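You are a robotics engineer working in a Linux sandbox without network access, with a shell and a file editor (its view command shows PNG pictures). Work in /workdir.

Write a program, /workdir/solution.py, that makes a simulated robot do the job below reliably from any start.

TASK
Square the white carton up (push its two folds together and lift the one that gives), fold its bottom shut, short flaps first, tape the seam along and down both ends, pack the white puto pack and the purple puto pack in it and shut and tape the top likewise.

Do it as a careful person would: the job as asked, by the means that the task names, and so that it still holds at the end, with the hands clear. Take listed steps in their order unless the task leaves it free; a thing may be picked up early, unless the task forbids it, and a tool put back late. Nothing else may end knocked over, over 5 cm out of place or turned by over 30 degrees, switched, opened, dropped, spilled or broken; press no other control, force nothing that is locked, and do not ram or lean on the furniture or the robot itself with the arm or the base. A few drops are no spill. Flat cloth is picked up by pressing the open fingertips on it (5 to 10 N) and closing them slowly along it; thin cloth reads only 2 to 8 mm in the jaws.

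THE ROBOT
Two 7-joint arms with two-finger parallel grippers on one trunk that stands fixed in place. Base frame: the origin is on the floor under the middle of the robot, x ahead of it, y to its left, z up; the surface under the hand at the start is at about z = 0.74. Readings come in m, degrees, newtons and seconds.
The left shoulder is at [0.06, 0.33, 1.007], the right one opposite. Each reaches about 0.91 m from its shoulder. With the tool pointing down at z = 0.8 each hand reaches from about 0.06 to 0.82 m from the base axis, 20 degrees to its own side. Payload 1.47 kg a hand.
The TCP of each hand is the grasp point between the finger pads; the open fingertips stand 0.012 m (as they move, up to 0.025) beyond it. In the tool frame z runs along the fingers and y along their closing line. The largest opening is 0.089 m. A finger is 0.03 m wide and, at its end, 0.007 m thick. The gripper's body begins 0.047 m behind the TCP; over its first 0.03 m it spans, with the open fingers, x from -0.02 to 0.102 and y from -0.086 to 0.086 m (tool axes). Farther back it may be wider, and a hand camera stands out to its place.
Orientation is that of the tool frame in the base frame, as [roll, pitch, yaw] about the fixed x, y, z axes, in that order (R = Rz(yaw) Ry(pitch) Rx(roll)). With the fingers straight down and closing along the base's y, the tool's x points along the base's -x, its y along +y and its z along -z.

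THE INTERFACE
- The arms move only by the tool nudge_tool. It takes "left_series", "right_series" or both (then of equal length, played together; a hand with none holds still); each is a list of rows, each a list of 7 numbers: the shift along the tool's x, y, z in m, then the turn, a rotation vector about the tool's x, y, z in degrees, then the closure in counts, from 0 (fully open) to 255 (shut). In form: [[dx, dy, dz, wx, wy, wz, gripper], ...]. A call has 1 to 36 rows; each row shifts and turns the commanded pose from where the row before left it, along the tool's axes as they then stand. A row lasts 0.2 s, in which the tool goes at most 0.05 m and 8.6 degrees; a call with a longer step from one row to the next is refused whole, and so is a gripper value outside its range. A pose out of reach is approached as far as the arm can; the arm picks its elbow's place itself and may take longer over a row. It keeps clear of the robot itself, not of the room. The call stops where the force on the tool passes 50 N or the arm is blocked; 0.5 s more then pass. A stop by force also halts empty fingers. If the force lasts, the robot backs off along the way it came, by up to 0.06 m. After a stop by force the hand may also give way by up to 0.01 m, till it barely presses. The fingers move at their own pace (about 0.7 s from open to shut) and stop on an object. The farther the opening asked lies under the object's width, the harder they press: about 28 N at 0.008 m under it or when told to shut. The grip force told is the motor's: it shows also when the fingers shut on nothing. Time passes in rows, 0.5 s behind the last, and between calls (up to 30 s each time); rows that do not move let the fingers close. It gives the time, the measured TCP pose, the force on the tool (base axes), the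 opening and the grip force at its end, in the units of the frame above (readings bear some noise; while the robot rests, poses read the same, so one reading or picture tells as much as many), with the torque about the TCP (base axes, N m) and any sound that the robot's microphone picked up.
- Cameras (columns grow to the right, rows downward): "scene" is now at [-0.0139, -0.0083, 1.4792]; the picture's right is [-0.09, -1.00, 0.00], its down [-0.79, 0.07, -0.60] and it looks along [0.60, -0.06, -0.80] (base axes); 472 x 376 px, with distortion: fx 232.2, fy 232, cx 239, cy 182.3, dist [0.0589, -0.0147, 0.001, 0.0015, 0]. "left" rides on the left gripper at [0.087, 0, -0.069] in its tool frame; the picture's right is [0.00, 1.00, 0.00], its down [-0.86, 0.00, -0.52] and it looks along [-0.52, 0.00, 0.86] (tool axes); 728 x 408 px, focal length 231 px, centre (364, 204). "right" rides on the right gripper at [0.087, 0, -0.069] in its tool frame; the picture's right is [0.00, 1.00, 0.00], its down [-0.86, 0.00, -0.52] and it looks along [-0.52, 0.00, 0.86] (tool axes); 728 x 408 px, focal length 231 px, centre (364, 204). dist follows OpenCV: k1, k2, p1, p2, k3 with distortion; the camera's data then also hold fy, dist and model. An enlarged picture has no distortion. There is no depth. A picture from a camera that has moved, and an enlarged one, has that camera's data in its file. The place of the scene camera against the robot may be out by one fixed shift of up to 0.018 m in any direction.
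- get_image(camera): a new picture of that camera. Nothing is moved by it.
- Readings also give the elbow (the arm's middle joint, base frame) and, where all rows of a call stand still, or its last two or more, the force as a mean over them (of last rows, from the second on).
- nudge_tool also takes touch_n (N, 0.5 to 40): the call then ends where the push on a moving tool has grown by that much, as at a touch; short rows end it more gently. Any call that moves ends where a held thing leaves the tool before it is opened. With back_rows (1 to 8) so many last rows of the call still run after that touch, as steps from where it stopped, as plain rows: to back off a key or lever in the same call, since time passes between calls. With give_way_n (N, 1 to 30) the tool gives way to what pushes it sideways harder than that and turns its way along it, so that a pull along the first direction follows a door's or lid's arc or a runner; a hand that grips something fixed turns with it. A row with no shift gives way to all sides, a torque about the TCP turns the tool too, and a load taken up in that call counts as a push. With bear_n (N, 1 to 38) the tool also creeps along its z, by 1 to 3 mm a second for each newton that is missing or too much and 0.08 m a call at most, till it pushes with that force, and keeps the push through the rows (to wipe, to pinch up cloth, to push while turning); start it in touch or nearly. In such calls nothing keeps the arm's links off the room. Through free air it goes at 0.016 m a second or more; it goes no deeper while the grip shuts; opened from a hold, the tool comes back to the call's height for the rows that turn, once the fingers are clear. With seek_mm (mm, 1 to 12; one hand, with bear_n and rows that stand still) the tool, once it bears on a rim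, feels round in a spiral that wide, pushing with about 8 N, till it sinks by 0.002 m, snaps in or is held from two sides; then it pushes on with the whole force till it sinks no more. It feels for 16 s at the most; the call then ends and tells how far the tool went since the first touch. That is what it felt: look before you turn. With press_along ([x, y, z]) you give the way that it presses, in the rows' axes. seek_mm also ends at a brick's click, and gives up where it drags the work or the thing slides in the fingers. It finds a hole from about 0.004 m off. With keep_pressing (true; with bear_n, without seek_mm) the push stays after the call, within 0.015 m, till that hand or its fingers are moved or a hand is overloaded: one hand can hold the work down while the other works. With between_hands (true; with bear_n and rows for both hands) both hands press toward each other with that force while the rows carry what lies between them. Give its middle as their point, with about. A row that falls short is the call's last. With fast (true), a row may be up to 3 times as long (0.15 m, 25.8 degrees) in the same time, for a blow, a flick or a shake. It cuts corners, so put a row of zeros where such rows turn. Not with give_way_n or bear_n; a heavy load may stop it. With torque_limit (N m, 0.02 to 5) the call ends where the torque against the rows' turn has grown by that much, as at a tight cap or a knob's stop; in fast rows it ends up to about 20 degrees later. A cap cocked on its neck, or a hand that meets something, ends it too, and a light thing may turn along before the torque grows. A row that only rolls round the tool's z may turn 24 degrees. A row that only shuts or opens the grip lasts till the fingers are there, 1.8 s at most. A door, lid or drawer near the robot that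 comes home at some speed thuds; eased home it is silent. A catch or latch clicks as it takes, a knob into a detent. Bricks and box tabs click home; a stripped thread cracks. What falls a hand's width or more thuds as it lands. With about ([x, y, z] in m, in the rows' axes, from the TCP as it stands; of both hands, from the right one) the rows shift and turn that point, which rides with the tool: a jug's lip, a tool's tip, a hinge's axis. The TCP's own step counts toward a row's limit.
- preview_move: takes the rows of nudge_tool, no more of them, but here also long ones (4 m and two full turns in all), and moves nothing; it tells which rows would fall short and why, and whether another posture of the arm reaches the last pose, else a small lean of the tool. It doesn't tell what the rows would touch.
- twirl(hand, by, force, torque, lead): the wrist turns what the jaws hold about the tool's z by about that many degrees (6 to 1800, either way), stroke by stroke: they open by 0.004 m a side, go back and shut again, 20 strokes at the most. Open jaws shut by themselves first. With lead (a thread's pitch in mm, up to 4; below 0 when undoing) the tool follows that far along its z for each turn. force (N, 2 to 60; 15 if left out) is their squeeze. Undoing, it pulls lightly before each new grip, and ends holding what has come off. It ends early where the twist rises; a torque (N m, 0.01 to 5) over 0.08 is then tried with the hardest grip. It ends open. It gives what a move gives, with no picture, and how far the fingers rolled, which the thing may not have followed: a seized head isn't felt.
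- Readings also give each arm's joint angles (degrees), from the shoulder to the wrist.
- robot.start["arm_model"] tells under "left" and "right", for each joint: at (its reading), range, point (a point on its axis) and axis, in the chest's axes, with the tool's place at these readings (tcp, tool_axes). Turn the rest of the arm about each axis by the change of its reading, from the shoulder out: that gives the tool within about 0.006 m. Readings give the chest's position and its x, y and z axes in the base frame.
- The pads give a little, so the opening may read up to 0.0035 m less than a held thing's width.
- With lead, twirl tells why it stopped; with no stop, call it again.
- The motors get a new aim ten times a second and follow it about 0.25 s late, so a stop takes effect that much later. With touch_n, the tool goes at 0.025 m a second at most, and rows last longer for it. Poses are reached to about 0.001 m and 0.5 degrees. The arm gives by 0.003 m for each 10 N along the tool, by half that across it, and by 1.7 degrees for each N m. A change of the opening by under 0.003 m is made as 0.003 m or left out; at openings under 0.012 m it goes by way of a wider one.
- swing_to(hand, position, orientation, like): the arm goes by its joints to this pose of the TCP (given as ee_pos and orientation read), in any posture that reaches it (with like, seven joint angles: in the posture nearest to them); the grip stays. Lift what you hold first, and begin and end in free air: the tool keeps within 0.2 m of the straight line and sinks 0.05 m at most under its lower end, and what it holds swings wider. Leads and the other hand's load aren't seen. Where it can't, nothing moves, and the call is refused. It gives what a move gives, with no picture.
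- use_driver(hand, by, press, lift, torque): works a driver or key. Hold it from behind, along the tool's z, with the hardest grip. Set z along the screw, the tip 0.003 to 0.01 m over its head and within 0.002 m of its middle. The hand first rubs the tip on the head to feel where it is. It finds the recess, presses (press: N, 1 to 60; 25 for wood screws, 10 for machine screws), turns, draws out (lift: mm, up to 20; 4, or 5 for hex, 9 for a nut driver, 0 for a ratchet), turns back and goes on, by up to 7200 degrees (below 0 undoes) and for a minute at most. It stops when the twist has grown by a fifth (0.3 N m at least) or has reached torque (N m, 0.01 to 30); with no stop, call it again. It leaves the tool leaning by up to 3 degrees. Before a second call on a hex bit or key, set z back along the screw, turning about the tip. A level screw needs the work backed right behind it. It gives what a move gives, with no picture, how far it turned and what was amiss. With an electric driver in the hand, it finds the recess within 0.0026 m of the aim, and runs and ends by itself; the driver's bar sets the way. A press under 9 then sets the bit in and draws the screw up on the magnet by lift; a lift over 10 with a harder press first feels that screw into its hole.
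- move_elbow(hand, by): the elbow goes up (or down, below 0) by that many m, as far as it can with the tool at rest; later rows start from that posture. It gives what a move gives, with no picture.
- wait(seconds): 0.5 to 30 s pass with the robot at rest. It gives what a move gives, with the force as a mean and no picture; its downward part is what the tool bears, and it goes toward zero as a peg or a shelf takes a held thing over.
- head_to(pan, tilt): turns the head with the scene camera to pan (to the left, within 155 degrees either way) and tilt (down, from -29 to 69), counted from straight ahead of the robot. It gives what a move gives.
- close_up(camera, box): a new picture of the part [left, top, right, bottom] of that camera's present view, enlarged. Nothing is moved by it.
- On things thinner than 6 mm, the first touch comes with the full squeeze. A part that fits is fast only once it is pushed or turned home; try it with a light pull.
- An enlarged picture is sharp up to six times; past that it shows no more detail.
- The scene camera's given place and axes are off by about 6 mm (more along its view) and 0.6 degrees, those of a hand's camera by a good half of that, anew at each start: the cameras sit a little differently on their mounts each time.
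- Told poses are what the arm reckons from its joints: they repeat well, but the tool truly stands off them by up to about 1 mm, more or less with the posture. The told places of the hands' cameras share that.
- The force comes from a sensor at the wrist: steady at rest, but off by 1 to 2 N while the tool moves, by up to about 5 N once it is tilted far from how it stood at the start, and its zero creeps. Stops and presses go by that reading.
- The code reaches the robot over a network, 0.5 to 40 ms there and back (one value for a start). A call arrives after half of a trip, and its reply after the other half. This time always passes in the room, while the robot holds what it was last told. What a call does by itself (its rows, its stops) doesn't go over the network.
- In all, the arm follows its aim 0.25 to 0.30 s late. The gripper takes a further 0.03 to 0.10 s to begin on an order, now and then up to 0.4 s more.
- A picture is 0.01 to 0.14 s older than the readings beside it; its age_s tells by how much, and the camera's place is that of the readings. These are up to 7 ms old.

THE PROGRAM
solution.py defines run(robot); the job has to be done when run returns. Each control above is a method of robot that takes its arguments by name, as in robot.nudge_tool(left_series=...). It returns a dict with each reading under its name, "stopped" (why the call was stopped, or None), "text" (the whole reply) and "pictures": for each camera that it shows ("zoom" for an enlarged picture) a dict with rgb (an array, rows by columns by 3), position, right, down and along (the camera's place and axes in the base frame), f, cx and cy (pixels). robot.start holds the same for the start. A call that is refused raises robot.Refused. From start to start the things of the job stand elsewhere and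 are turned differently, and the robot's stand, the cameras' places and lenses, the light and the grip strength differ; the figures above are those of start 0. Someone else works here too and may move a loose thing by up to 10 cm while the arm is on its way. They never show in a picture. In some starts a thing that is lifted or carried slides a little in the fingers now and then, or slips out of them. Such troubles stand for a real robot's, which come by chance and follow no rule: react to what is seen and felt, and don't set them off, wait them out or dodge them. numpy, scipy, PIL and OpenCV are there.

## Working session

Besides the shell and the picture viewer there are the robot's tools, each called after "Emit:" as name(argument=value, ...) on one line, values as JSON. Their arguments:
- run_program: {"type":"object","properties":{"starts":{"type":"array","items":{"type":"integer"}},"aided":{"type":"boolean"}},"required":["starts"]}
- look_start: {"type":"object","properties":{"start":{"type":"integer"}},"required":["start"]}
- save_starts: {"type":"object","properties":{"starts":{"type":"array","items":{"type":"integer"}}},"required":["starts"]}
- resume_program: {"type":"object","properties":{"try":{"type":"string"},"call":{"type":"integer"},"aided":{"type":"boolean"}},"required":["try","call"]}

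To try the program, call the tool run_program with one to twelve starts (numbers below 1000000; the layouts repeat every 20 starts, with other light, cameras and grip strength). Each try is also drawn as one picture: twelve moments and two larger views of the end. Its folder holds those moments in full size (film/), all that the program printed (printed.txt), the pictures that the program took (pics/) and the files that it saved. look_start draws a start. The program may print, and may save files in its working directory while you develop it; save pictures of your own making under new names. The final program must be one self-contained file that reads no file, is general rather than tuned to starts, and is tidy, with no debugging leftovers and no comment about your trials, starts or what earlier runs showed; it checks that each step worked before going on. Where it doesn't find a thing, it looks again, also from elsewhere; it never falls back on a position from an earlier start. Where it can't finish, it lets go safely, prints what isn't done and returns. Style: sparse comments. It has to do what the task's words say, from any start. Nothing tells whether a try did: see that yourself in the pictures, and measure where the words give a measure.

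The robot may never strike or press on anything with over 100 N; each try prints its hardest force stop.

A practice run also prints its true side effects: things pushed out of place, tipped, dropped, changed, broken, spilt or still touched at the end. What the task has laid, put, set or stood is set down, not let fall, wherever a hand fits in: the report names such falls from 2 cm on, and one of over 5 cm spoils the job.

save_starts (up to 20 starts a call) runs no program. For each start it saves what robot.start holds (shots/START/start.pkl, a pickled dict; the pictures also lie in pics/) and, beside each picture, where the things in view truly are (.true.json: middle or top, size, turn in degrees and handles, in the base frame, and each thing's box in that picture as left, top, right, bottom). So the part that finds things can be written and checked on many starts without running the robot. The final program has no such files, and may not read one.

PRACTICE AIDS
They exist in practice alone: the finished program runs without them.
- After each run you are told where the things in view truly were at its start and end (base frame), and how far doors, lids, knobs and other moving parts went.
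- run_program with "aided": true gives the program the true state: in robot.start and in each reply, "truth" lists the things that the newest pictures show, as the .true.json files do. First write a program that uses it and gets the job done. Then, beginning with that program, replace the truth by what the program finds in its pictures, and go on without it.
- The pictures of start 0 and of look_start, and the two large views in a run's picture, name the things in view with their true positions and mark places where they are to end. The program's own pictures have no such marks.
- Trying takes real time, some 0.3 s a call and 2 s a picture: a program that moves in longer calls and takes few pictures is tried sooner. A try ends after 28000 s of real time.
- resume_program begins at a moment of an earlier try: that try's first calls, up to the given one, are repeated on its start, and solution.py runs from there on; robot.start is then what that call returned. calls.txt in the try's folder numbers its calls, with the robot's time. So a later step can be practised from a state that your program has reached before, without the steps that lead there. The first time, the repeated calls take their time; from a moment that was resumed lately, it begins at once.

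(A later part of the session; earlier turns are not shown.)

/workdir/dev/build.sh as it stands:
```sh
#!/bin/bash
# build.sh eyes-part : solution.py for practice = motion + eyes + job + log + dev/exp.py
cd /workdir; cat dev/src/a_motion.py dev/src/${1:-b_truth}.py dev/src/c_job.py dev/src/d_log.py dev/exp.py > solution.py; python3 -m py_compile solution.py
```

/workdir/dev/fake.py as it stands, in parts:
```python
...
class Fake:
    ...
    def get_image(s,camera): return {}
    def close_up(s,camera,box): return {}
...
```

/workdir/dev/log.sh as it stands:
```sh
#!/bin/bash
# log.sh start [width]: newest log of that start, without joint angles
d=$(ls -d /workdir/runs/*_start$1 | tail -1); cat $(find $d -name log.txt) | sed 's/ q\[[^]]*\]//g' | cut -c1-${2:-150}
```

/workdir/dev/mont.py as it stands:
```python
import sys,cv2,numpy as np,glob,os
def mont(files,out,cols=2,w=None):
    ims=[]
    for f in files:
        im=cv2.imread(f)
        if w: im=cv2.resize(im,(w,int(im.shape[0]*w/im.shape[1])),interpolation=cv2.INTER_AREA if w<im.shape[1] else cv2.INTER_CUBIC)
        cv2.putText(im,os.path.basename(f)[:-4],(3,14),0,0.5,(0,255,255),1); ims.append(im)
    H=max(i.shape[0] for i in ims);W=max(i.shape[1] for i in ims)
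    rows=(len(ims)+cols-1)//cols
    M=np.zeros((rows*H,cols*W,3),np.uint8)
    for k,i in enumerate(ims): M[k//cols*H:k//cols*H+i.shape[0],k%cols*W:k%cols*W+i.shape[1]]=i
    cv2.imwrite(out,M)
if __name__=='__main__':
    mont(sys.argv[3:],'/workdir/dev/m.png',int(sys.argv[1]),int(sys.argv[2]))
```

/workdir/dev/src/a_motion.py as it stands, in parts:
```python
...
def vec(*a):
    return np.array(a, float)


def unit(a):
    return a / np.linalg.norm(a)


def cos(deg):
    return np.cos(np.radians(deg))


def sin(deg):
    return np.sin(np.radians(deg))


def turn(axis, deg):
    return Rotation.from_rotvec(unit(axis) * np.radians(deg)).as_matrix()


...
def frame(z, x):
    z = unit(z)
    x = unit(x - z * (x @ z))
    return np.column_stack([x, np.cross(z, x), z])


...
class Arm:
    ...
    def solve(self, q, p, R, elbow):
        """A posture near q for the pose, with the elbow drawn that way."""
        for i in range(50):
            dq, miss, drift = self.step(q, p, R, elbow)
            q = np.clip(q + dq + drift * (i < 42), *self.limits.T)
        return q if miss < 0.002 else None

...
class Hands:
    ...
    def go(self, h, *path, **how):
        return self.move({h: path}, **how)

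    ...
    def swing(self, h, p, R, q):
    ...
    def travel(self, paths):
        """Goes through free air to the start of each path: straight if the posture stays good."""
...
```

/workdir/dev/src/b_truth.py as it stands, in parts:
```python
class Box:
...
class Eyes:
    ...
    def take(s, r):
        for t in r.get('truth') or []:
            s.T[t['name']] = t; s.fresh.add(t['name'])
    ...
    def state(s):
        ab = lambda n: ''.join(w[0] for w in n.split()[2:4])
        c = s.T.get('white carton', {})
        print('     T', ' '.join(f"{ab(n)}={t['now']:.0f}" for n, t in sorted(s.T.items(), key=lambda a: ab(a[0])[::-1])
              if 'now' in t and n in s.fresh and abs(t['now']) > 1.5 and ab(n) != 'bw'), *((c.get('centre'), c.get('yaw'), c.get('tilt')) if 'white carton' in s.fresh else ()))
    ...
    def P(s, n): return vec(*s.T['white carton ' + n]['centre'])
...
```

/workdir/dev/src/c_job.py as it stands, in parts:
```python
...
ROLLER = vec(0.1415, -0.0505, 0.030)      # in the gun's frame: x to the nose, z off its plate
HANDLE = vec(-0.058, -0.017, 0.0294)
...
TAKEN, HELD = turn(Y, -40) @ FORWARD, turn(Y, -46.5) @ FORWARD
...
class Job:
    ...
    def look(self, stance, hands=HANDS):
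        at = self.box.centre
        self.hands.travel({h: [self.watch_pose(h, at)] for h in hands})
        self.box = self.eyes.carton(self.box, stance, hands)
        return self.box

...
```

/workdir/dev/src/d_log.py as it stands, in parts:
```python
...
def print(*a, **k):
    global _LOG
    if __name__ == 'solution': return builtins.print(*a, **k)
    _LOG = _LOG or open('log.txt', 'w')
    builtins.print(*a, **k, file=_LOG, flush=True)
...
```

Emit:
resume_program(try="042_start6", call=174, aided=true)

```text
refused: call: 1 to 164 in that try
```

```bash
cd /workdir; sed -n 135,164p runs/042_start6/calls.txt | tr '\n' ';'
```

```text
135 258.4 s nudge_tool;136 258.4 s close_up;137 259.5 s nudge_tool;138 262.9 s nudge_tool;139 264.9 s nudge_tool;140 267.4 s nudge_tool;141 270.2 s nudge_tool;142 272.9 s nudge_tool;143 272.9 s close_up;144 274.3 s nudge_tool;145 275.2 s nudge_tool;146 277.1 s nudge_tool;147 278.0 s nudge_tool;148 279.5 s nudge_tool;149 282.5 s nudge_tool;150 282.5 s close_up;151 284.8 s nudge_tool;152 286.8 s nudge_tool;153 286.8 s close_up;154 291.3 s nudge_tool;155 295.5 s swing_to;156 300.7 s nudge_tool;157 302.9 s nudge_tool;158 304.8 s nudge_tool;159 306.2 s nudge_tool;160 308.1 s nudge_tool;161 312.7 s nudge_tool;162 312.7 s get_image;163 312.8 s get_image;164 312.8 s get_image;
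```

Emit:
resume_program(try="042_start6", call=142, aided=true)

```text
start 6: the program ran to its end; ended at 307 s after 42 calls; force stops 0; side effects: tape gun is still touched; picture: runs/043_start6/film.png
truly, at the start (base frame, m): white carton middle [0.516, -0.015, 0.741], turned -90.0 degrees; white puto pack middle [0.546, 0.17, 0.762], turned -2.0 degrees; white carton inside top [0.471, -0.015, 0.818], turned -90.0 degrees; purple puto pack middle [0.616, 0.321, 0.762], turned -161.0 degrees; white carton back bottom flap middle [0.428, -0.165, 0.75], turned to 0.0 degrees (shut 90.0, open 0.0); white carton back wall middle [0.516, -0.165, 0.75], turned to 178.0 degrees (shut 90.0, open 0.0); white carton front bottom flap middle [0.428, -0.015, 0.741], turned to 0.0 degrees (shut 90.0, open 0.0); white carton back top flap middle [0.604, -0.165, 0.75], turned to 0.0 degrees (shut 90.0, open 0.0); white carton left bottom flap middle [0.431, 0.02, 0.748], turned to 0.0 degrees (shut 90.0, open 0.0); white carton left wall middle [0.516, 0.02, 0.748], turned to 2.0 degrees (shut 90.0, open 0.0); white carton front top flap middle [0.604, -0.015, 0.741], turned to 0.0 degrees (shut 90.0, open 0.0); white carton left top flap middle [0.601, 0.02, 0.748], turned to 0.0 degrees (shut 90.0, open 0.0); red tape gun middle [0.54, -0.416, 0.769], turned 10.0 degrees
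truly, at the end (base frame, m): white carton middle [0.404, -0.143, 0.865], turned -90.0 degrees; white puto pack middle [0.447, 0.405, 0.762], turned 0.0 degrees; white carton inside top [0.481, -0.143, 0.91], turned -90.0 degrees; purple puto pack middle [0.446, 0.544, 0.762], turned -180.0 degrees; red tape gun middle [0.48, -0.313, 1.118], turned 161.0 degrees; white carton left bottom flap middle [0.481, -0.069, 0.912], turned to 89.7 degrees (shut 90.0, open 0.0); white carton right bottom flap middle [0.481, -0.217, 0.912], turned to 89.7 degrees (shut 90.0, open 0.0); white carton left wall middle [0.481, -0.031, 0.865], turned to 89.9 degrees (shut 90.0, open 0.0); white carton back bottom flap middle [0.519, -0.143, 0.916], turned to 89.8 degrees (shut 90.0, open 0.0); white carton front bottom flap middle [0.442, -0.143, 0.915], turned to 90.0 degrees (shut 90.0, open 0.0); white carton right wall middle [0.481, -0.255, 0.865], turned to 89.9 degrees (shut 90.0, open 0.0); white carton left top flap middle [0.481, -0.031, 0.781], turned to -0.0 degrees (shut 90.0, open 0.0); white carton back wall middle [0.558, -0.143, 0.865], turned to 90.1 degrees (shut 90.0, open 0.0); white carton right top flap middle [0.481, -0.255, 0.781], turned to -0.0 degrees (shut 90.0, open 0.0); white carton back top flap middle [0.557, -0.143, 0.778], turned to 1.0 degrees (shut 90.0, open 0.0); white carton front top flap middle [0.405, -0.143, 0.778], turned to 0.9 degrees (shut 90.0, open 0.0)
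truly, parts that move: white carton back bottom flap turns from 90 (shut) to 0 (open) degrees: 0 at the start, 0 to 89.9 on the way, 89.8 at the end; white carton back wall turns from 90 (shut) to 0 (open) degrees: 178 at the start, 90.1 to 178 on the way, 90.1 at the end; white carton front bottom flap turns from 90 (shut) to 0 (open) degrees: 0 at the start, 0 to 90 on the way, 90 at the end; white carton back top flap turns from 90 (shut) to 0 (open) degrees: 0 at the start, 0 to 1.6 on the way, 1 at the end; white carton left bottom flap turns from 90 (shut) to 0 (open) degrees: 0 at the start, 0 to 89.7 on the way, 89.7 at the end; white carton left wall turns from 90 (shut) to 0 (open) degrees: 2 at the start, 2 to 89.9 on the way, 89.9 at the end; white carton front top flap turns from 90 (shut) to 0 (open) degrees: 0 at the start, 0 to 1 on the way, 0.9 at the end; white carton left top flap turns from 90 (shut) to 0 (open) degrees: 0 at the start, 0 to 0 on the way, -0 at the end
```

```bash
cd /workdir; dev/log.sh 6 170
```

```text
274 run:695 r[0.482 0.149 1.068] F[-0.2 1 -3.2]  
0.113 0.012
     T bb=90 fb=90 lb=90 rb=90 lw=90 rw=90 [0.405, -0.11, 0.865] -90.0 90
276 run:695 r[0.483 0.155 1.066] F[-0.4 0.3 -5 ]  
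0.119 0.01
     T bb=90 fb=90 lb=90 rb=90 lw=90 rw=90 [0.405, -0.11, 0.865] -90.0 90
277 run:695 r[0.482 0.159 1.062] F[-0.4 0.4 -4.9]  
0.123 0.006
     T bb=90 fb=90 lb=90 rb=90 lw=90 rw=90 [0.405, -0.11, 0.865] -90.0 90
279 run:695 r[0.482 0.161 1.057] F[-0.3 0.6 -5 ]  
0.125 0
     T bb=90 fb=90 lb=90 rb=90 lw=90 rw=90 [0.405, -0.112, 0.865] -90.0 90
280 run:695 r[0.482 0.159 1.052] F[-0.4 0.5 -5 ]  
0.124 -0.005
     T bb=90 fb=90 lb=90 rb=90 lw=90 rw=90 [0.405, -0.113, 0.865] -90.0 90
280 run:695 r[0.482 0.158 1.048] F[-0.2 1.4 -2.6] !! heard: rip  
0.122 -0.01
     T bb=90 fb=90 lb=90 rb=90 lw=90 rw=90 [0.405, -0.117, 0.865] -90.0 90
282 run:695 r[0.481 0.156 1.042] F[-0.6 5.3 5.9] e[-0 0 6]  
0.121 -0.02
     T bb=90 fb=90 lb=90 rb=90 lw=90 rw=90 [0.405, -0.123, 0.865] -90.0 90
283 run:695 r[0.481 0.154 1.034] F[-0.7 4.6 8.5] e[-1 -0 7]  
0.12 -0.03
     T bb=90 fb=90 lb=90 rb=90 lw=90 rw=90 [0.404, -0.131, 0.865] -90.0 90
285 run:695 r[0.48 0.154 1.025] F[-0.3 7.2 10.4] e[-1 1 9]  
0.119 -0.04
     T bb=90 fb=90 lb=90 rb=90 lw=90 rw=90 [0.405, -0.135, 0.865] -90.0 90
286 run:695 r[0.483 0.152 1.007] F[-0.3 0.3 -4.7]  
0.118 -0.05
     T bb=90 fb=90 lb=90 rb=90 lw=90 rw=90 [0.404, -0.14, 0.865] -90.0 90
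287 run:695 r[0.483 0.152 0.997] F[-0.2 0.5 -5.3]  
0.117 -0.06
     T bb=90 fb=90 lb=90 rb=90 lw=90 rw=90 [0.404, -0.14, 0.865] -90.0 90
289 run:697 r[0.482 0.131 1.015] F[-0.3 0.3 -5.1]  
48
     T bb=90 fb=90 lb=90 rb=90 lw=90 rw=90 [0.404, -0.14, 0.865] -90.0 90
290 run:697 r[0.483 0.107 1.032] F[-0.2 0.3 -5 ]  
40
     T bb=90 fb=90 lb=90 rb=90 lw=90 rw=90 [0.404, -0.14, 0.865] -90.0 90
292 run:697 r[0.482 0.083 1.045] F[0 0.3 -4.9]  
32
     T bb=90 fb=90 lb=90 rb=90 lw=90 rw=90 [0.404, -0.14, 0.865] -90.0 90
293 run:697 r[0.483 0.059 1.052] F[-0.4 0.2 -5.4]  
25
     T bb=90 fb=90 lb=90 rb=90 lw=90 rw=90 [0.404, -0.14, 0.865] -90.0 90
294 run:697 r[0.482 0.042 1.056] F[-0.2 0.4 -4.2]  
20
     T bb=90 fb=90 lb=90 rb=90 lw=90 rw=90 [0.404, -0.143, 0.865] -90.0 90
296 run:698 r[0.483 0.092 1.05 ] F[-0.2 0 -5.2]  
     T bb=90 fb=90 lb=90 rb=90 lw=90 rw=90 [0.404, -0.143, 0.865] -90.0 90
298 run:700 r[0.483 0.102 1.169] F[0 0.2 -5.8] e[2 1 -1] !! heard: snap  
300 run:700 r[0.483 -0.11 1.179] F[-0.3 0.3 -5.3]  
302 run:700 r[0.482 -0.295 1.175] F[-0.3 0.1 -5 ]  
     T bb=90 fb=90 lb=90 rb=90 lw=90 rw=90 [0.404, -0.143, 0.865] -90.0 90
305 run:702 l[0.349 0.452 1.1 ] F[0 -0.2 -0.6]  
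307 look:329 l[0.48 0.147 1.081] F[0.1 0 -0.1]  
     T bb=90 fb=90 lb=90 rb=90 lw=90 rw=90 [0.404, -0.143, 0.865] -90.0 90
     box [ 0.481 -0.143  0.865] 0.0
```

```bash
cd /workdir; sed -n 143,165p runs/043_start6/calls.txt | tr '\n' ';'; cat > dev/exp.py <<'E'


@guarded
def run(robot):
    j=Job(robot); hands=j.hands
    p=vec(.62,.42,.86); d=unit(vec(.48,0,.91)-p)
    # camera looks 31 deg towards tool -x; free view about 15 deg from z
    R=frame(turn(np.cross(d,Z),15)@d, Z)
    q=hands.arms['left'].solve(np.radians([0,0,0,110,0,70,0]),p,R,Y)
    print(np.degrees(q))
    hands.swing('left',p,R,q)
    robot.close_up(camera='left',box=[284,70,444,210])
    robot.get_image(camera='right')
    robot.move_elbow(hand='right',by=-.2)
    robot.close_up(camera='scene',box=[190,120,290,200])
E
dev/build.sh
```

```text
143 274.4 s nudge_tool;144 274.5 s close_up;145 275.6 s nudge_tool;146 275.7 s close_up;147 276.6 s nudge_tool;148 276.6 s close_up;149 278.6 s nudge_tool;150 278.6 s close_up;151 279.5 s nudge_tool;152 279.6 s close_up;153 280.5 s nudge_tool;154 280.5 s close_up;155 281.9 s nudge_tool;156 281.9 s close_up;157 283.2 s nudge_tool;158 283.2 s close_up;159 284.6 s nudge_tool;160 284.6 s close_up;161 286.0 s nudge_tool;162 286.0 s close_up;163 287.3 s nudge_tool;164 287.4 s close_up;165 288.6 s nudge_tool;
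```

Emit:
resume_program(try="043_start6", call=157)

```text
start 6: the program ran to its end; ended at 283 s after 0 calls; force stops 0; side effects: tape gun is still touched; tape gun does not stay where it was left; picture: runs/044_start6/film.png
truly, at the start (base frame, m): white carton middle [0.516, -0.015, 0.741], turned -90.0 degrees; white puto pack middle [0.546, 0.17, 0.762], turned -2.0 degrees; white carton inside top [0.471, -0.015, 0.818], turned -90.0 degrees; purple puto pack middle [0.616, 0.321, 0.762], turned -161.0 degrees; white carton back bottom flap middle [0.428, -0.165, 0.75], turned to 0.0 degrees (shut 90.0, open 0.0); white carton back wall middle [0.516, -0.165, 0.75], turned to 178.0 degrees (shut 90.0, open 0.0); white carton front bottom flap middle [0.428, -0.015, 0.741], turned to 0.0 degrees (shut 90.0, open 0.0); white carton back top flap middle [0.604, -0.165, 0.75], turned to 0.0 degrees (shut 90.0, open 0.0); white carton left bottom flap middle [0.431, 0.02, 0.748], turned to 0.0 degrees (shut 90.0, open 0.0); white carton left wall middle [0.516, 0.02, 0.748], turned to 2.0 degrees (shut 90.0, open 0.0); white carton front top flap middle [0.604, -0.015, 0.741], turned to 0.0 degrees (shut 90.0, open 0.0); white carton left top flap middle [0.601, 0.02, 0.748], turned to 0.0 degrees (shut 90.0, open 0.0); red tape gun middle [0.54, -0.416, 0.769], turned 10.0 degrees
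truly, at the end (base frame, m): white carton middle [0.404, -0.131, 0.865], turned -90.0 degrees; white puto pack middle [0.447, 0.405, 0.762], turned 0.0 degrees; purple puto pack middle [0.446, 0.544, 0.762], turned -180.0 degrees; red tape gun middle [0.48, 0.094, 1.02], turned -90.0 degrees; white carton left wall middle [0.481, -0.019, 0.865], turned to 89.9 degrees (shut 90.0, open 0.0); white carton left top flap middle [0.481, -0.019, 0.781], turned to -0.0 degrees (shut 90.0, open 0.0); white carton back bottom flap middle [0.52, -0.13, 0.915], turned to 89.8 degrees (shut 90.0, open 0.0); white carton front bottom flap middle [0.443, -0.13, 0.915], turned to 90.0 degrees (shut 90.0, open 0.0); white carton front top flap middle [0.405, -0.131, 0.778], turned to 0.9 degrees (shut 90.0, open 0.0)
truly, parts that move: white carton back bottom flap turns from 90 (shut) to 0 (open) degrees: 0 at the start, 0 to 89.9 on the way, 89.8 at the end; white carton back wall turns from 90 (shut) to 0 (open) degrees: 178 at the start, 90.1 to 178 on the way, 90.1 at the end; white carton front bottom flap turns from 90 (shut) to 0 (open) degrees: 0 at the start, 0 to 90 on the way, 90 at the end; white carton back top flap turns from 90 (shut) to 0 (open) degrees: 0 at the start, 0 to 0 on the way, 0 at the end; white carton left bottom flap turns from 90 (shut) to 0 (open) degrees: 0 at the start, 0 to 89.7 on the way, 89.7 at the end; white carton left wall turns from 90 (shut) to 0 (open) degrees: 2 at the start, 2 to 89.9 on the way, 89.9 at the end; white carton front top flap turns from 90 (shut) to 0 (open) degrees: 0 at the start, 0 to 1 on the way, 0.9 at the end; white carton left top flap turns from 90 (shut) to 0 (open) degrees: 0 at the start, 0 to 0 on the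 way, -0 at the end
FAILED TypeError('loop of ufunc does not support argument 0 of type NoneType which has no callable degrees method') ['run:650', 'run:690']
```

```bash
cd /workdir; dev/log.sh 6 170; ls runs/044_start6/pics; python3 dev/mont.py 2 700 $(ls runs/044_start6/pics/*.png | tail -3) runs/044_start6/film/11*
```

```text
AttributeError: 'NoneType' object has no attribute 'degrees'

The above exception was the direct cause of the following exception:

Traceback (most recent call last):
  File "solution.py", line 650, in run
    try: fn(robot)
         ~~^^^^^^^
  File "solution.py", line 690, in run
    print(np.degrees(q))
          ~~~~~~~~~~^^^
TypeError: loop of ufunc does not support argument 0 of type NoneType which has no callable degrees method
ls: cannot access 'runs/044_start6/pics': No such file or directory
ls: cannot access 'runs/044_start6/pics/*.png': No such file or directory
```

View /workdir/dev/m.png

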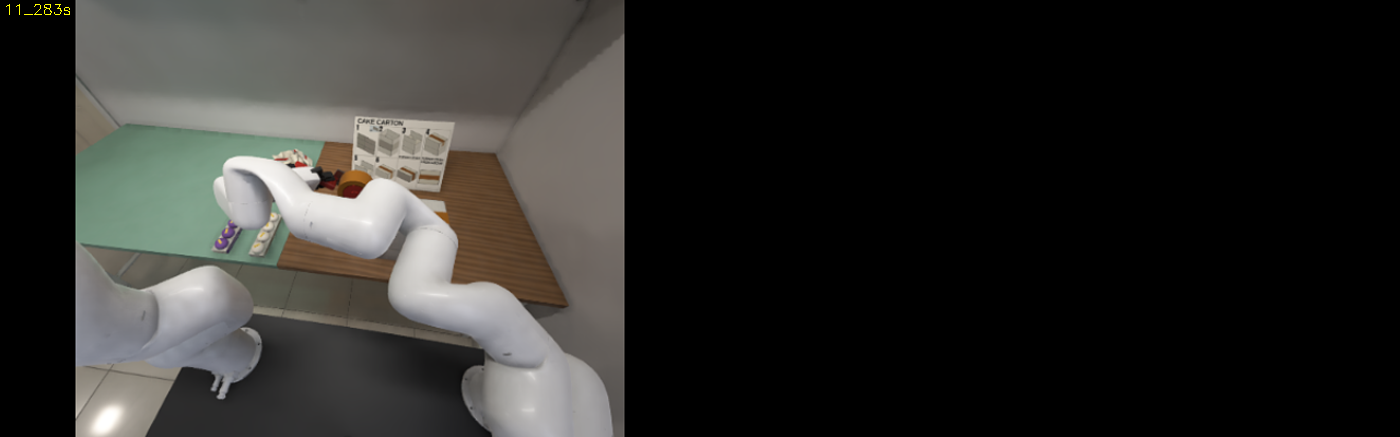

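```bash
cd /workdir; python3 -c "
import cv2; im=cv2.imread('runs/044_start6/film.png'); print(im.shape); h=im.shape[0]; cv2.imwrite('dev/m.png', im[int(h*.55):])"
```

```text
(1000, 1280, 3)
```

View /workdir/dev/m.png

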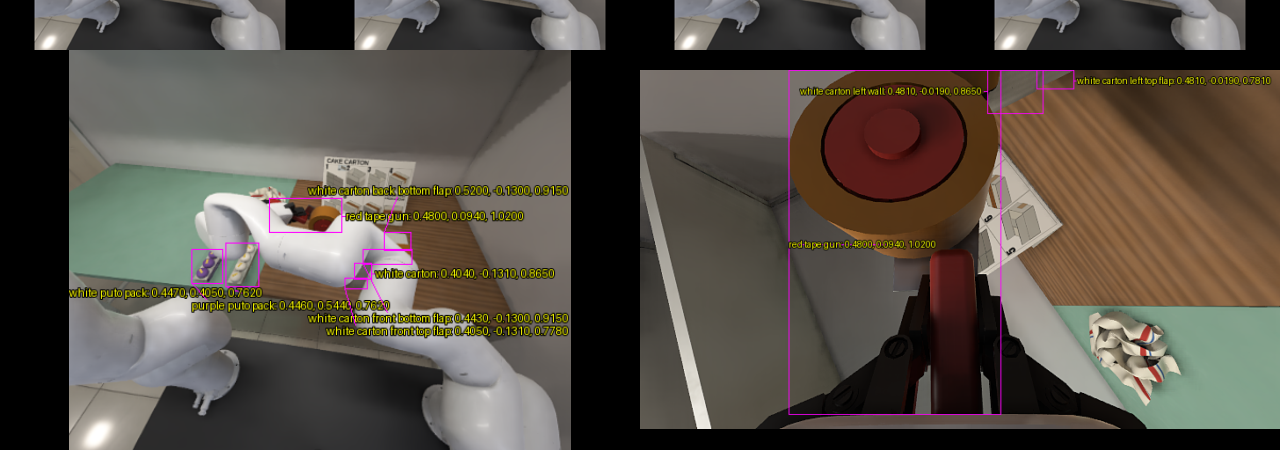

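```bash
cd /workdir; cat > dev/exp.py <<'E'


@guarded
def run(robot):
    j=Job(robot); hands=j.hands
    for p in (vec(.66,.30,.85), vec(.62,.36,.85), vec(.55,.36,.84)):
        d=unit(vec(.48,0,.91)-p); done=False
        for up in (Z,-Z,X,-X):
            x=unit(up-d*(up@d))
            R=frame(cos(15)*d+sin(15)*x, x)
            for q0 in ([0,0,0,110,0,70,0],[-30,40,-60,60,0,70,0],[-30,40,60,60,60,-60,0],[-30,40,0,100,90,70,90],[-30,40,0,100,-90,70,-90]):
                q=hands.arms['left'].solve(np.radians(q0),p,R,unit(Y+.3*Z))
                if q is None: continue
                try: hands.swing('left',p,R,q); done=True; break
                except Trouble as e: print(e)
            if done: break
        if done: break
    if done:
        c=robot.get_image(camera='left')['pictures']['left']; P=vec(.48,0,.91)-c['position']
        u=c['cx']+c['f']*(P@c['right'])/(P@c['along']); v=c['cy']+c['f']*(P@c['down'])/(P@c['along'])
        robot.close_up(camera='left',box=[int(u-60),int(v-45),int(u+60),int(v+45)])
    robot.move_elbow(hand='right',by=-.2)
    robot.close_up(camera='scene',box=[190,120,290,200])
E
dev/build.sh
```

```text
(no output)
```

Emit:
resume_program(try="043_start6", call=157)

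```text
start 6: the program ran to its end; ended at 290 s after 6 calls; force stops 1, the hardest at 50 N; side effects: tape gun is still touched; picture: runs/045_start6/film.png
truly, at the start (base frame, m): white carton middle [0.516, -0.015, 0.741], turned -90.0 degrees; white puto pack middle [0.546, 0.17, 0.762], turned -2.0 degrees; white carton inside top [0.471, -0.015, 0.818], turned -90.0 degrees; purple puto pack middle [0.616, 0.321, 0.762], turned -161.0 degrees; white carton back bottom flap middle [0.428, -0.165, 0.75], turned to 0.0 degrees (shut 90.0, open 0.0); white carton back wall middle [0.516, -0.165, 0.75], turned to 178.0 degrees (shut 90.0, open 0.0); white carton front bottom flap middle [0.428, -0.015, 0.741], turned to 0.0 degrees (shut 90.0, open 0.0); white carton back top flap middle [0.604, -0.165, 0.75], turned to 0.0 degrees (shut 90.0, open 0.0); white carton left bottom flap middle [0.431, 0.02, 0.748], turned to 0.0 degrees (shut 90.0, open 0.0); white carton left wall middle [0.516, 0.02, 0.748], turned to 2.0 degrees (shut 90.0, open 0.0); white carton front top flap middle [0.604, -0.015, 0.741], turned to 0.0 degrees (shut 90.0, open 0.0); white carton left top flap middle [0.601, 0.02, 0.748], turned to 0.0 degrees (shut 90.0, open 0.0); red tape gun middle [0.54, -0.416, 0.769], turned 10.0 degrees
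truly, at the end (base frame, m): white carton middle [0.404, -0.133, 0.865], turned -90.0 degrees; white puto pack middle [0.455, 0.374, 0.762], turned -19.0 degrees; white carton inside top [0.481, -0.133, 0.91], turned -90.0 degrees; purple puto pack middle [0.447, 0.542, 0.762], turned -180.0 degrees; red tape gun middle [0.48, 0.095, 1.017], turned -90.0 degrees; white carton left wall middle [0.48, -0.021, 0.865], turned to 89.9 degrees (shut 90.0, open 0.0); white carton left bottom flap middle [0.48, -0.059, 0.912], turned to 89.7 degrees (shut 90.0, open 0.0); steamer cloth middle [0.872, 0.415, 0.767], its own corners [[0.794, 0.468, 0.743], [0.761, 0.364, 0.742], [0.906, 0.344, 0.74], [0.9, 0.553, 0.787]], 25% lying open; white carton left top flap middle [0.48, -0.021, 0.781], turned to -0.0 degrees (shut 90.0, open 0.0); white carton back bottom flap middle [0.519, -0.133, 0.916], turned to 89.8 degrees (shut 90.0, open 0.0); white carton front bottom flap middle [0.442, -0.133, 0.915], turned to 90.0 degrees (shut 90.0, open 0.0); white carton back wall middle [0.557, -0.132, 0.865], turned to 90.1 degrees (shut 90.0, open 0.0); white carton back top flap middle [0.557, -0.132, 0.778], turned to 0.9 degrees (shut 90.0, open 0.0); white carton front top flap middle [0.405, -0.133, 0.778], turned to 0.8 degrees (shut 90.0, open 0.0)
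truly, parts that move: white carton back bottom flap turns from 90 (shut) to 0 (open) degrees: 0 at the start, 0 to 89.8 on the way, 89.8 at the end; white carton back wall turns from 90 (shut) to 0 (open) degrees: 178 at the start, 90.1 to 178 on the way, 90.1 at the end; white carton front bottom flap turns from 90 (shut) to 0 (open) degrees: 0 at the start, 0 to 90 on the way, 90 at the end; white carton back top flap turns from 90 (shut) to 0 (open) degrees: 0 at the start, 0 to 0.9 on the way, 0.9 at the end; white carton left bottom flap turns from 90 (shut) to 0 (open) degrees: 0 at the start, 0 to 89.7 on the way, 89.7 at the end; white carton left wall turns from 90 (shut) to 0 (open) degrees: 2 at the start, 2 to 89.9 on the way, 89.9 at the end; white carton front top flap turns from 90 (shut) to 0 (open) degrees: 0 at the start, 0 to 0.9 on the way, 0.8 at the end; white carton left top flap turns from 90 (shut) to 0 (open) degrees: 0 at the start, 0 to 0 on the way, -0 at the end
```

```bash
cd /workdir; dev/log.sh 6 170; ls runs/045_start6/pics; python3 dev/mont.py 2 700 $(ls runs/045_start6/pics/*.png | tail -3)
```

```text
286 SW l[0.543 0.426 0.82 ] F[3 -2.3 4.5] !! stops so far: 1, the hardest at 50 N stopped (left hand): the force on the tool passed its limit at 50 N (the readings are fr
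stopped (left hand): the force on the tool passed its limit at 50 N (the readings are from after the stop); the commanded pose is now the measured one
288 SW l[0.621 0.36 0.85 ] F[0.6 -0.7 -1.3] !! stops so far: 1, the hardest at 50 N  
197_left.json
197_left.png
198_zoom.json
198_zoom.png
200_zoom.json
200_zoom.png
```

View /workdir/dev/m.png

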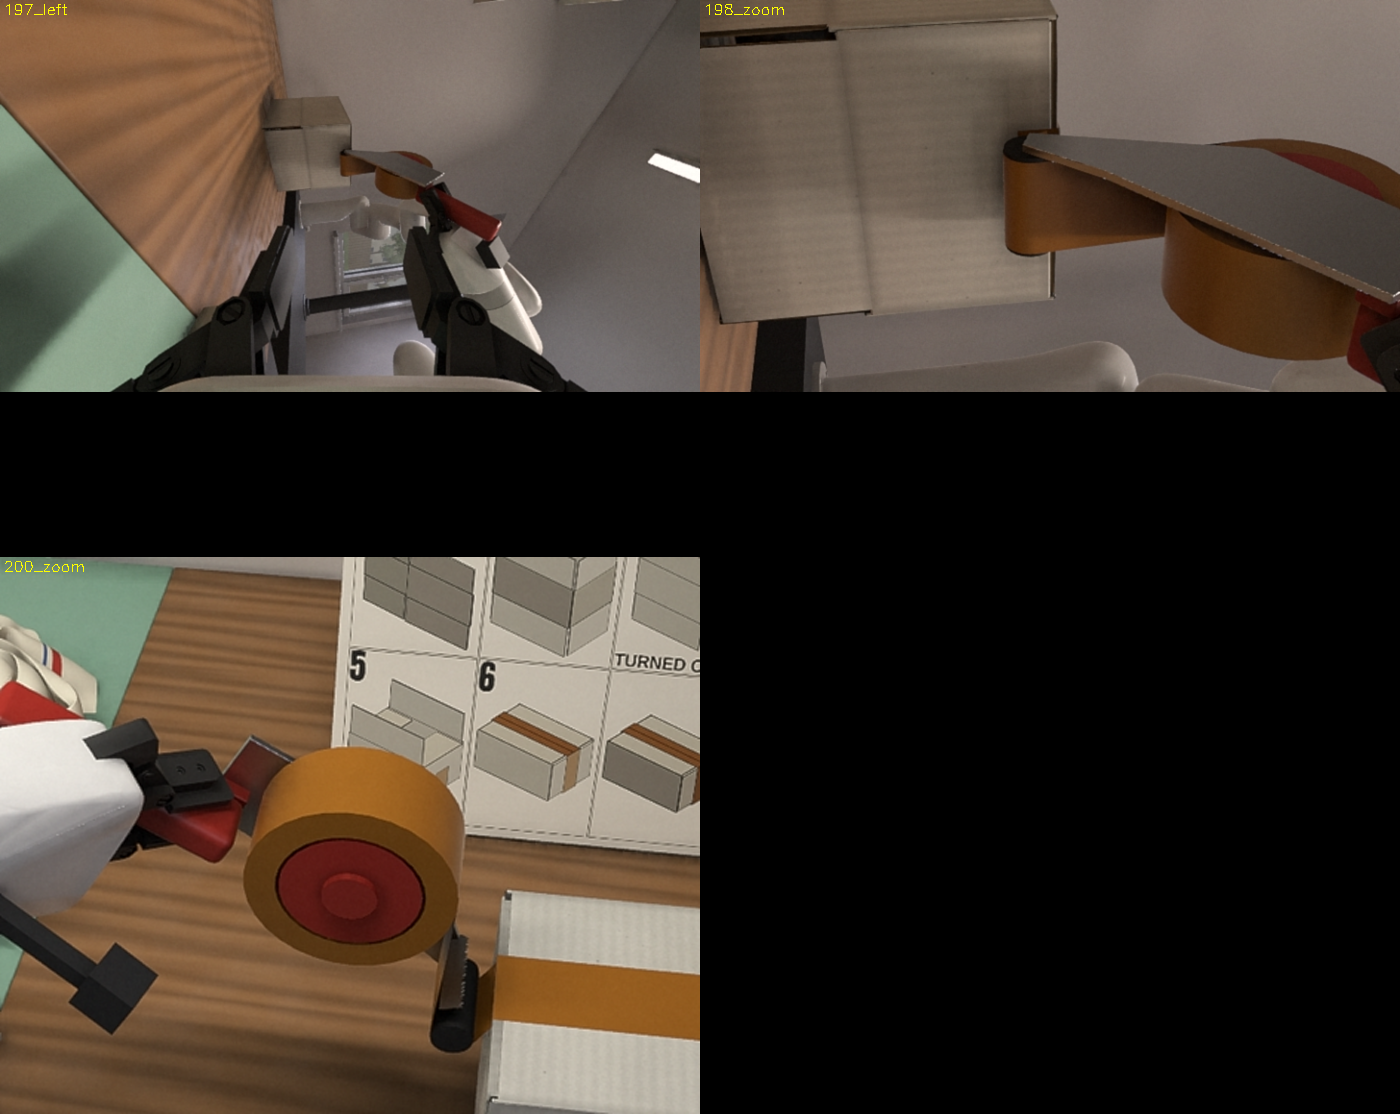

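```bash
cd /workdir; tail -3 runs/043_start6/calls.txt; sed -n 176,184p runs/043_start6/calls.txt; cat > dev/exp.py <<'E'


@guarded
def run(robot):
    global PEEK
    PEEK = True
    j=Job(robot); j.box=Box((.481,-.143),0,'inverted')
    self=j; hands, box = self.hands, self.box
    face, end = box.top + 0.0015 * Z, 0.113
    def gun(along, up, tilt):
        G = frame(-box.far, -sin(tilt) * box.left - cos(tilt) * Z)
        return face + along * box.left + up * Z - G @ (ROLLER - HANDLE), G @ HELD
    for t in (0,-10,-20,-28,-34):
        hands.go("right", gun(.07,.055,t))
        hands.go("right", gun(.07,.005,t), step=0.003, touch=1.5)
        print(t, 'contact at', hands.aim['right'][0][2]-gun(.07,0,t)[0][2])
        hands.go("right", gun(.07,.055,t))
E
dev/build.sh
```

```text
182 307.3 s nudge_tool
183 307.3 s get_image
184 307.3 s get_image
176 296.4 s close_up
177 298.0 s nudge_tool
178 300.1 s nudge_tool
179 302.1 s nudge_tool
180 302.1 s close_up
181 304.9 s nudge_tool
182 307.3 s nudge_tool
183 307.3 s get_image
184 307.3 s get_image
```

Emit:
resume_program(try="043_start6", call=179)

```text
start 6: the program ran to its end; ended at 332 s after 15 calls; force stops 0; side effects: tape gun is still touched; picture: runs/046_start6/film.png
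truly, at the start (base frame, m): white carton middle [0.516, -0.015, 0.741], turned -90.0 degrees; white puto pack middle [0.546, 0.17, 0.762], turned -2.0 degrees; white carton inside top [0.471, -0.015, 0.818], turned -90.0 degrees; purple puto pack middle [0.616, 0.321, 0.762], turned -161.0 degrees; white carton back bottom flap middle [0.428, -0.165, 0.75], turned to 0.0 degrees (shut 90.0, open 0.0); white carton back wall middle [0.516, -0.165, 0.75], turned to 178.0 degrees (shut 90.0, open 0.0); white carton front bottom flap middle [0.428, -0.015, 0.741], turned to 0.0 degrees (shut 90.0, open 0.0); white carton back top flap middle [0.604, -0.165, 0.75], turned to 0.0 degrees (shut 90.0, open 0.0); white carton left bottom flap middle [0.431, 0.02, 0.748], turned to 0.0 degrees (shut 90.0, open 0.0); white carton left wall middle [0.516, 0.02, 0.748], turned to 2.0 degrees (shut 90.0, open 0.0); white carton front top flap middle [0.604, -0.015, 0.741], turned to 0.0 degrees (shut 90.0, open 0.0); white carton left top flap middle [0.601, 0.02, 0.748], turned to 0.0 degrees (shut 90.0, open 0.0); red tape gun middle [0.54, -0.416, 0.769], turned 10.0 degrees
truly, at the end (base frame, m): white carton middle [0.404, -0.143, 0.865], turned -90.0 degrees; white puto pack middle [0.447, 0.405, 0.762], turned 0.0 degrees; white carton inside top [0.481, -0.143, 0.91], turned -90.0 degrees; purple puto pack middle [0.446, 0.544, 0.762], turned -180.0 degrees; red tape gun middle [0.478, -0.194, 1.061], turned 92.0 degrees; white carton right bottom flap middle [0.481, -0.217, 0.912], turned to 89.7 degrees (shut 90.0, open 0.0); white carton front bottom flap middle [0.442, -0.143, 0.915], turned to 89.9 degrees (shut 90.0, open 0.0); white carton back bottom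 flap middle [0.519, -0.143, 0.916], turned to 89.8 degrees (shut 90.0, open 0.0); white carton left bottom flap middle [0.481, -0.069, 0.912], turned to 89.7 degrees (shut 90.0, open 0.0); white carton right wall middle [0.481, -0.255, 0.865], turned to 89.9 degrees (shut 90.0, open 0.0); white carton left wall middle [0.481, -0.031, 0.865], turned to 89.9 degrees (shut 90.0, open 0.0); white carton front top flap middle [0.405, -0.143, 0.778], turned to 0.9 degrees (shut 90.0, open 0.0); white carton left top flap middle [0.481, -0.031, 0.781], turned to -0.0 degrees (shut 90.0, open 0.0)
truly, parts that move: white carton back bottom flap turns from 90 (shut) to 0 (open) degrees: 0 at the start, 0 to 89.8 on the way, 89.8 at the end; white carton back wall turns from 90 (shut) to 0 (open) degrees: 178 at the start, 178 to 178 on the way, 178 at the end; white carton front bottom flap turns from 90 (shut) to 0 (open) degrees: 0 at the start, 0 to 90 on the way, 89.9 at the end; white carton back top flap turns from 90 (shut) to 0 (open) degrees: 0 at the start, 0 to 0 on the way, 0 at the end; white carton left bottom flap turns from 90 (shut) to 0 (open) degrees: 0 at the start, 0 to 89.7 on the way, 89.7 at the end; white carton left wall turns from 90 (shut) to 0 (open) degrees: 2 at the start, 2 to 89.9 on the way, 89.9 at the end; white carton front top flap turns from 90 (shut) to 0 (open) degrees: 0 at the start, 0 to 0.9 on the way, 0.9 at the end; white carton left top flap turns from 90 (shut) to 0 (open) degrees: 0 at the start, 0 to 0 on the way, -0 at the end
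```

```bash
cd /workdir; dev/log.sh 6 170
```

```text
304 run:694 r[0.483 -0.106 1.172] F[-0.4 -0.4 -5 ]  
308 run:695 r[0.482 -0.106 1.128] F[-0.5 -0.2 -4.1] row 17 (right hand): touch 
0 contact at 0.011400000000000077
309 run:697 r[0.482 -0.106 1.171] F[-0.1 0 -4.8]  
310 run:694 r[0.481 -0.141 1.162] F[-0.3 -0.4 -5 ]  
314 run:695 r[0.481 -0.141 1.119] F[-0.5 -0.4 -4.1] !! heard: rip row 17 (right hand): touch 
-10 contact at 0.011348067225906755
315 run:697 r[0.481 -0.141 1.163] F[-0.3 -0.4 -5.2]  
316 run:694 r[0.482 -0.173 1.148] F[-0.5 -0.4 -5 ]  
320 run:695 r[0.482 -0.173 1.104] F[-0.4 -0.6 -3.7] row 17 (right hand): touch 
-20 contact at 0.011088996954621289
321 run:697 r[0.481 -0.172 1.147] F[-0.4 -0.7 -5.2]  
322 run:694 r[0.481 -0.195 1.133] F[-0.6 -0.2 -5 ]  
326 run:695 r[0.482 -0.196 1.09 ] F[-0.2 -0.1 -4 ] row 17 (right hand): touch 
-28 contact at 0.012379252577971567
326 run:697 r[0.481 -0.196 1.133] F[-0.3 -0.2 -5.3]  
327 run:694 r[0.482 -0.212 1.119] F[-0.4 -0.7 -5.4]  
331 run:695 r[0.482 -0.211 1.077] F[-0.6 -0.6 -4.5] row 16 (right hand): touch 
-34 contact at 0.012939966541539283
332 run:697 r[0.48 -0.212 1.119] F[-0.6 -0.5 -5.7]  
```

```bash
cd /workdir; ls runs/043_start6/pics | tail -4; python3 - <<'E'
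import cv2,numpy as np,glob
f=sorted(glob.glob('runs/043_start6/pics/*_left.png'))[-1]
im=cv2.imread(f)[90:310,254:474].astype(float); im=255*(im/255)**0.6
f2=sorted(glob.glob('runs/043_start6/pics/*_zoom.png'))[-1]
a=cv2.resize(im.astype(np.uint8),(660,660),interpolation=cv2.INTER_CUBIC); b=cv2.imread(f2); b=cv2.resize(b,(825,660))
cv2.imwrite('dev/m.png',np.hstack([a,b]))
E
```

```text
219_left.json
219_left.png
220_scene.json
220_scene.png
```

View /workdir/dev/m.png

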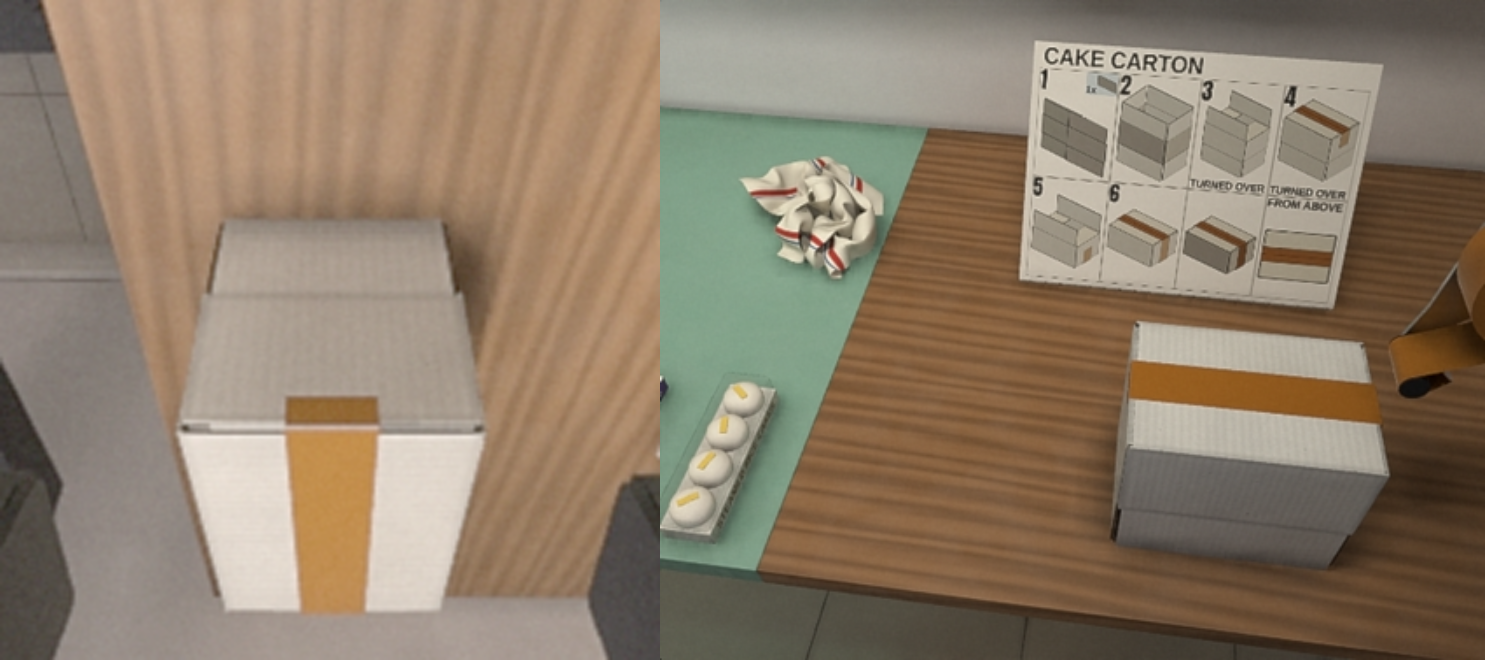

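```bash
cd /workdir; for r in 033 034 035; do echo == $r; cat runs/${r}_start6/printed.txt | grep -v "^truly" | cut -c1-190 | tail -32; done; sed -n '/^def run/,$p' runs/035_start6/solution.py
```

```text
== 033
     bb=89 fb=89 lb=90 rb=90 lw=90 [0.447, -0.146, 0.865] -40.0 90 
[ 0.4955 -0.087   0.865 ] [0.6428 0.766  0.    ]
213.4  l[ 0.605 -0.002  0.995] F[ 0.4  0.3 -0.2]  
[ 31.   53.8 -35.4  43.   61.9 108.9 153.3]
-0.04988338698777265 0.06644830519557166
217.3  r[ 0.468 -0.064  1.128] F[ 0.1 -1.   5.6] ERR[ 0. -1.  2.] 1  
[  2.2 -32.4  29.1 138.3  29.2  24.4 134.1] [-0.0039  0.0015  0.0652]
220.9  r[0.379 0.011 1.1  ] F[ 0.3 -0.3  2.1]  
[ -5.9 -52.2  56.  146.   22.5  18.9 151.7] [0.046  0.0005 0.0636]
224.4  r[0.3   0.078 1.053] F[-0.2 -0.9  0.2] ERR[ 0. -0. -3.] 1  
[-10.  -79.2  77.3 142.   30.1  27.4 157.8] [ 0.0968 -0.      0.0624]
     bb=90 fb=90 lb=90 rb=90 lw=90 [0.447, -0.146, 0.865] -40.0 90 
226.2  l[ 0.568 -0.049  0.95 ] F[ 0.3  0.3 -0.4]  
227.7  l[ 0.568 -0.048  0.939] F[-0.2  0.4  1.4] ERR[ 1.  0. 18.] 0 row 5 (left hand): touch 
228.4  l[ 0.568 -0.048  0.939] F[ 1.5 -0.2  2.8]  
231.2  r[0.278 0.097 1.04 ] F[-4.1  2.2  3.4] ERR[-3.  3. -0.] 2  
[ -9.3 -83.3  80.1 139.3  29.4  30.7 161.2] [0.1205 0.0009 0.0569]
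232.5  r[0.282 0.094 1.016] F[-0.3 -0.3 -5.4] ERR[ 1. -1. -4.] 0  
[ -9.3 -83.   83.1 140.8  31.5  28.8 162.7] [0.1185 0.0002 0.0288]
234.3  r[0.281 0.094 0.986] F[-1.2  0.3 -5.2] ERR[ 1. -1. -4.] 1  
[ -9.4 -84.9  87.8 141.7  33.8  27.2 164.9] [0.1173 0.0001 0.0009]
     bb=90 fb=90 lb=90 rb=90 lw=90 [0.456, -0.154, 0.865] -38.0 90 
== 034
     bb=90 fb=90 lb=90 rb=90 lw=90 [0.456, -0.154, 0.865] -38.0 90 
[ 0.5025 -0.093   0.865 ] [0.6157 0.788  0.    ]
235.3  l[ 0.604 -0.002  0.986] F[ 0.1  0.1 -0.8] ERR[-2. -1. -3.] 0  
238.3 swing left [0.455  0.1226 0.9055] like [ 20.  12. -10. 116.  37.  76.  45.] got [ 20.  12.  -9. 116.  37.  76.  45.] elb [0.1689, 0.2988, 1.2819] 
239.9  r[0.3   0.073 1.016] F[-1.2 -0.5 -5.5]  
241.1  r[0.318 0.059 1.034] F[-0.5 -0.2 -5.3]  
242.3  r[0.337 0.044 1.048] F[-0.9 -0.3 -4.9]  
243.4  r[0.357 0.029 1.058] F[-0.9 -0.4 -5. ]  
245.2  r[0.333 0.047 1.058] F[-0.3 -0.4 -4.8]  
     bb=90 fb=90 lb=90 rb=90 lw=90 [0.461, -0.157, 0.865] -38.0 90 
== 035
     bb=90 fb=90 lb=90 rb=90 lw=90 [0.456, -0.154, 0.865] -38.0 90 
[ 0.5025 -0.093   0.865 ] [0.6157 0.788  0.    ]
235.3  l[ 0.603 -0.002  0.986] F[-0.2 -0.5 -0.9] ERR[-3. -1. -3.] 0  
238.1 swing left [0.4389 0.1344 0.9648] like [ 34.   5. -25. 116.  35.  83.  49.] got [ 34.   5. -25. 116.  35.  83.  49.] elb [0.134, 0.3069, 1.294] 
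239.6  r[0.3   0.073 1.016] F[-0.6  0.1 -4.9]  
240.8  r[0.317 0.06  1.032] F[-0.8 -0.1 -5. ]  
241.9  r[0.336 0.044 1.048] F[-1.   0.2 -5. ]  
243.3  r[0.357 0.028 1.058] F[-0.6 -0.5 -4.8]  
245.0  r[0.332 0.047 1.057] F[-0.5 -0.3 -4.6]  
246.6  r[0.333 0.046 1.208] F[-0.6 -0.2 -4.8]  
     bb=90 fb=90 lb=90 rb=90? lw=90 [0.461, -0.158, 0.865] -38.0 90 
def run(robot):
    b=Bot(robot); st(b)
    C,v=carton(b); t=np.cross(Z,v); print(C,v)
    def rp():
        p,R=b.meas('right'); G=R@HELD.T; q=p+G@(ROLLER-GRIP)-C; return V(q@t,q@v,q[2])
    b.by('left',0.05*Z+0.06*v)
    b.swing('left',C+0.19*t+0.14*v+0.10*Z,frame(-Z-0.8*v,v),b.joints('left'))
    p=b.pic('left'); T=C+0.12*t+0.02*Z
    zoom(b,'left',T,170,p)
    q=rp(); P=C+q[0]*t+q[2]*Z+q[1]*v
    for psi in (322,314,306,298):
        b.play({'right':[gun(P,psi,v)]},w=3); zoom(b,'left',T,170,p)
    b.by('right',0.03*t,v=0.005); zoom(b,'left',T,170,p)
    b.by('right',0.15*Z); zoom(b,'left',T,170,p); st(b)
```

```bash
cd /workdir; cat > dev/exp.py <<'E'


@guarded
def run(robot):
    global PEEK
    PEEK = True
    j=Job(robot); j.spot=vec(.476,-.11,0); j.box=Box((.481,-.110),0,'inverted')
    self=j; hands, box = self.hands, self.box
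    face, end = box.top + 0.0015 * Z, 0.113
    def gun(along, up, tilt):
        G = frame(-box.far, -sin(tilt) * box.left - cos(tilt) * Z)
        return face + along * box.left + up * Z - G @ (ROLLER - HANDLE), G @ HELD
    hands.aim['right'] = gun(.098,.012,56)
    robot.move_elbow(hand='right',by=-.15)
    def see():
        j.eyes.fresh=set(); j.eyes.take(robot.close_up(camera='scene',box=[205,145,275,200])); j.eyes.state()
    for a,z in ((.113,.012),(.135,.010),(.135,-.01),(.135,-.03),(.135,-.06),(.128,-.06),(.122,-.06),(.116,-.06),(.112,-.04),(.108,-.02),(.104,-.04),(.1,-.06)):
        hands.go("right", gun(a,z,56), step=0.004); print(a,z); see()
    for t in (40,25):
        hands.go("right", gun(.1,-.06,t), twist=3); print(t); see()
    hands.go("right", gun(end + 0.03, -0.06, 27), step=0.006)
    see()
    hands.go("right", gun(end + 0.04, 0.06, 27)); hands.go('right', gun(0, 0.06, 10)); hands.go('right', gun(-.15,.06,0))
    hands.travel({'left':[(vec(.35,.45,1.1), hands.aim['left'][1])]})
    j.look('inverted', ['left'])
E
dev/build.sh; cat > dev/tail.py <<'E'
import cv2,numpy as np,glob,sys
d=sorted(glob.glob('/workdir/runs/*'))[-1]
zs=sorted(glob.glob(d+'/pics/*_zoom.png')); ims=[cv2.resize(cv2.imread(f),(350,275),interpolation=cv2.INTER_AREA) for f in zs]
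f=sorted(glob.glob(d+'/pics/*_left.png'))[-1]
im=cv2.imread(f)[110:290,250:479].astype(float); ims.append(cv2.resize((255*(im/255)**0.6).astype(np.uint8),(350,275),interpolation=cv2.INTER_CUBIC))
while len(ims)%4: ims.append(ims[0]*0)
cv2.imwrite('/workdir/dev/m.png',np.vstack([np.hstack(ims[i:i+4]) for i in range(0,len(ims),4)]))
E
```

```text
(no output)
```

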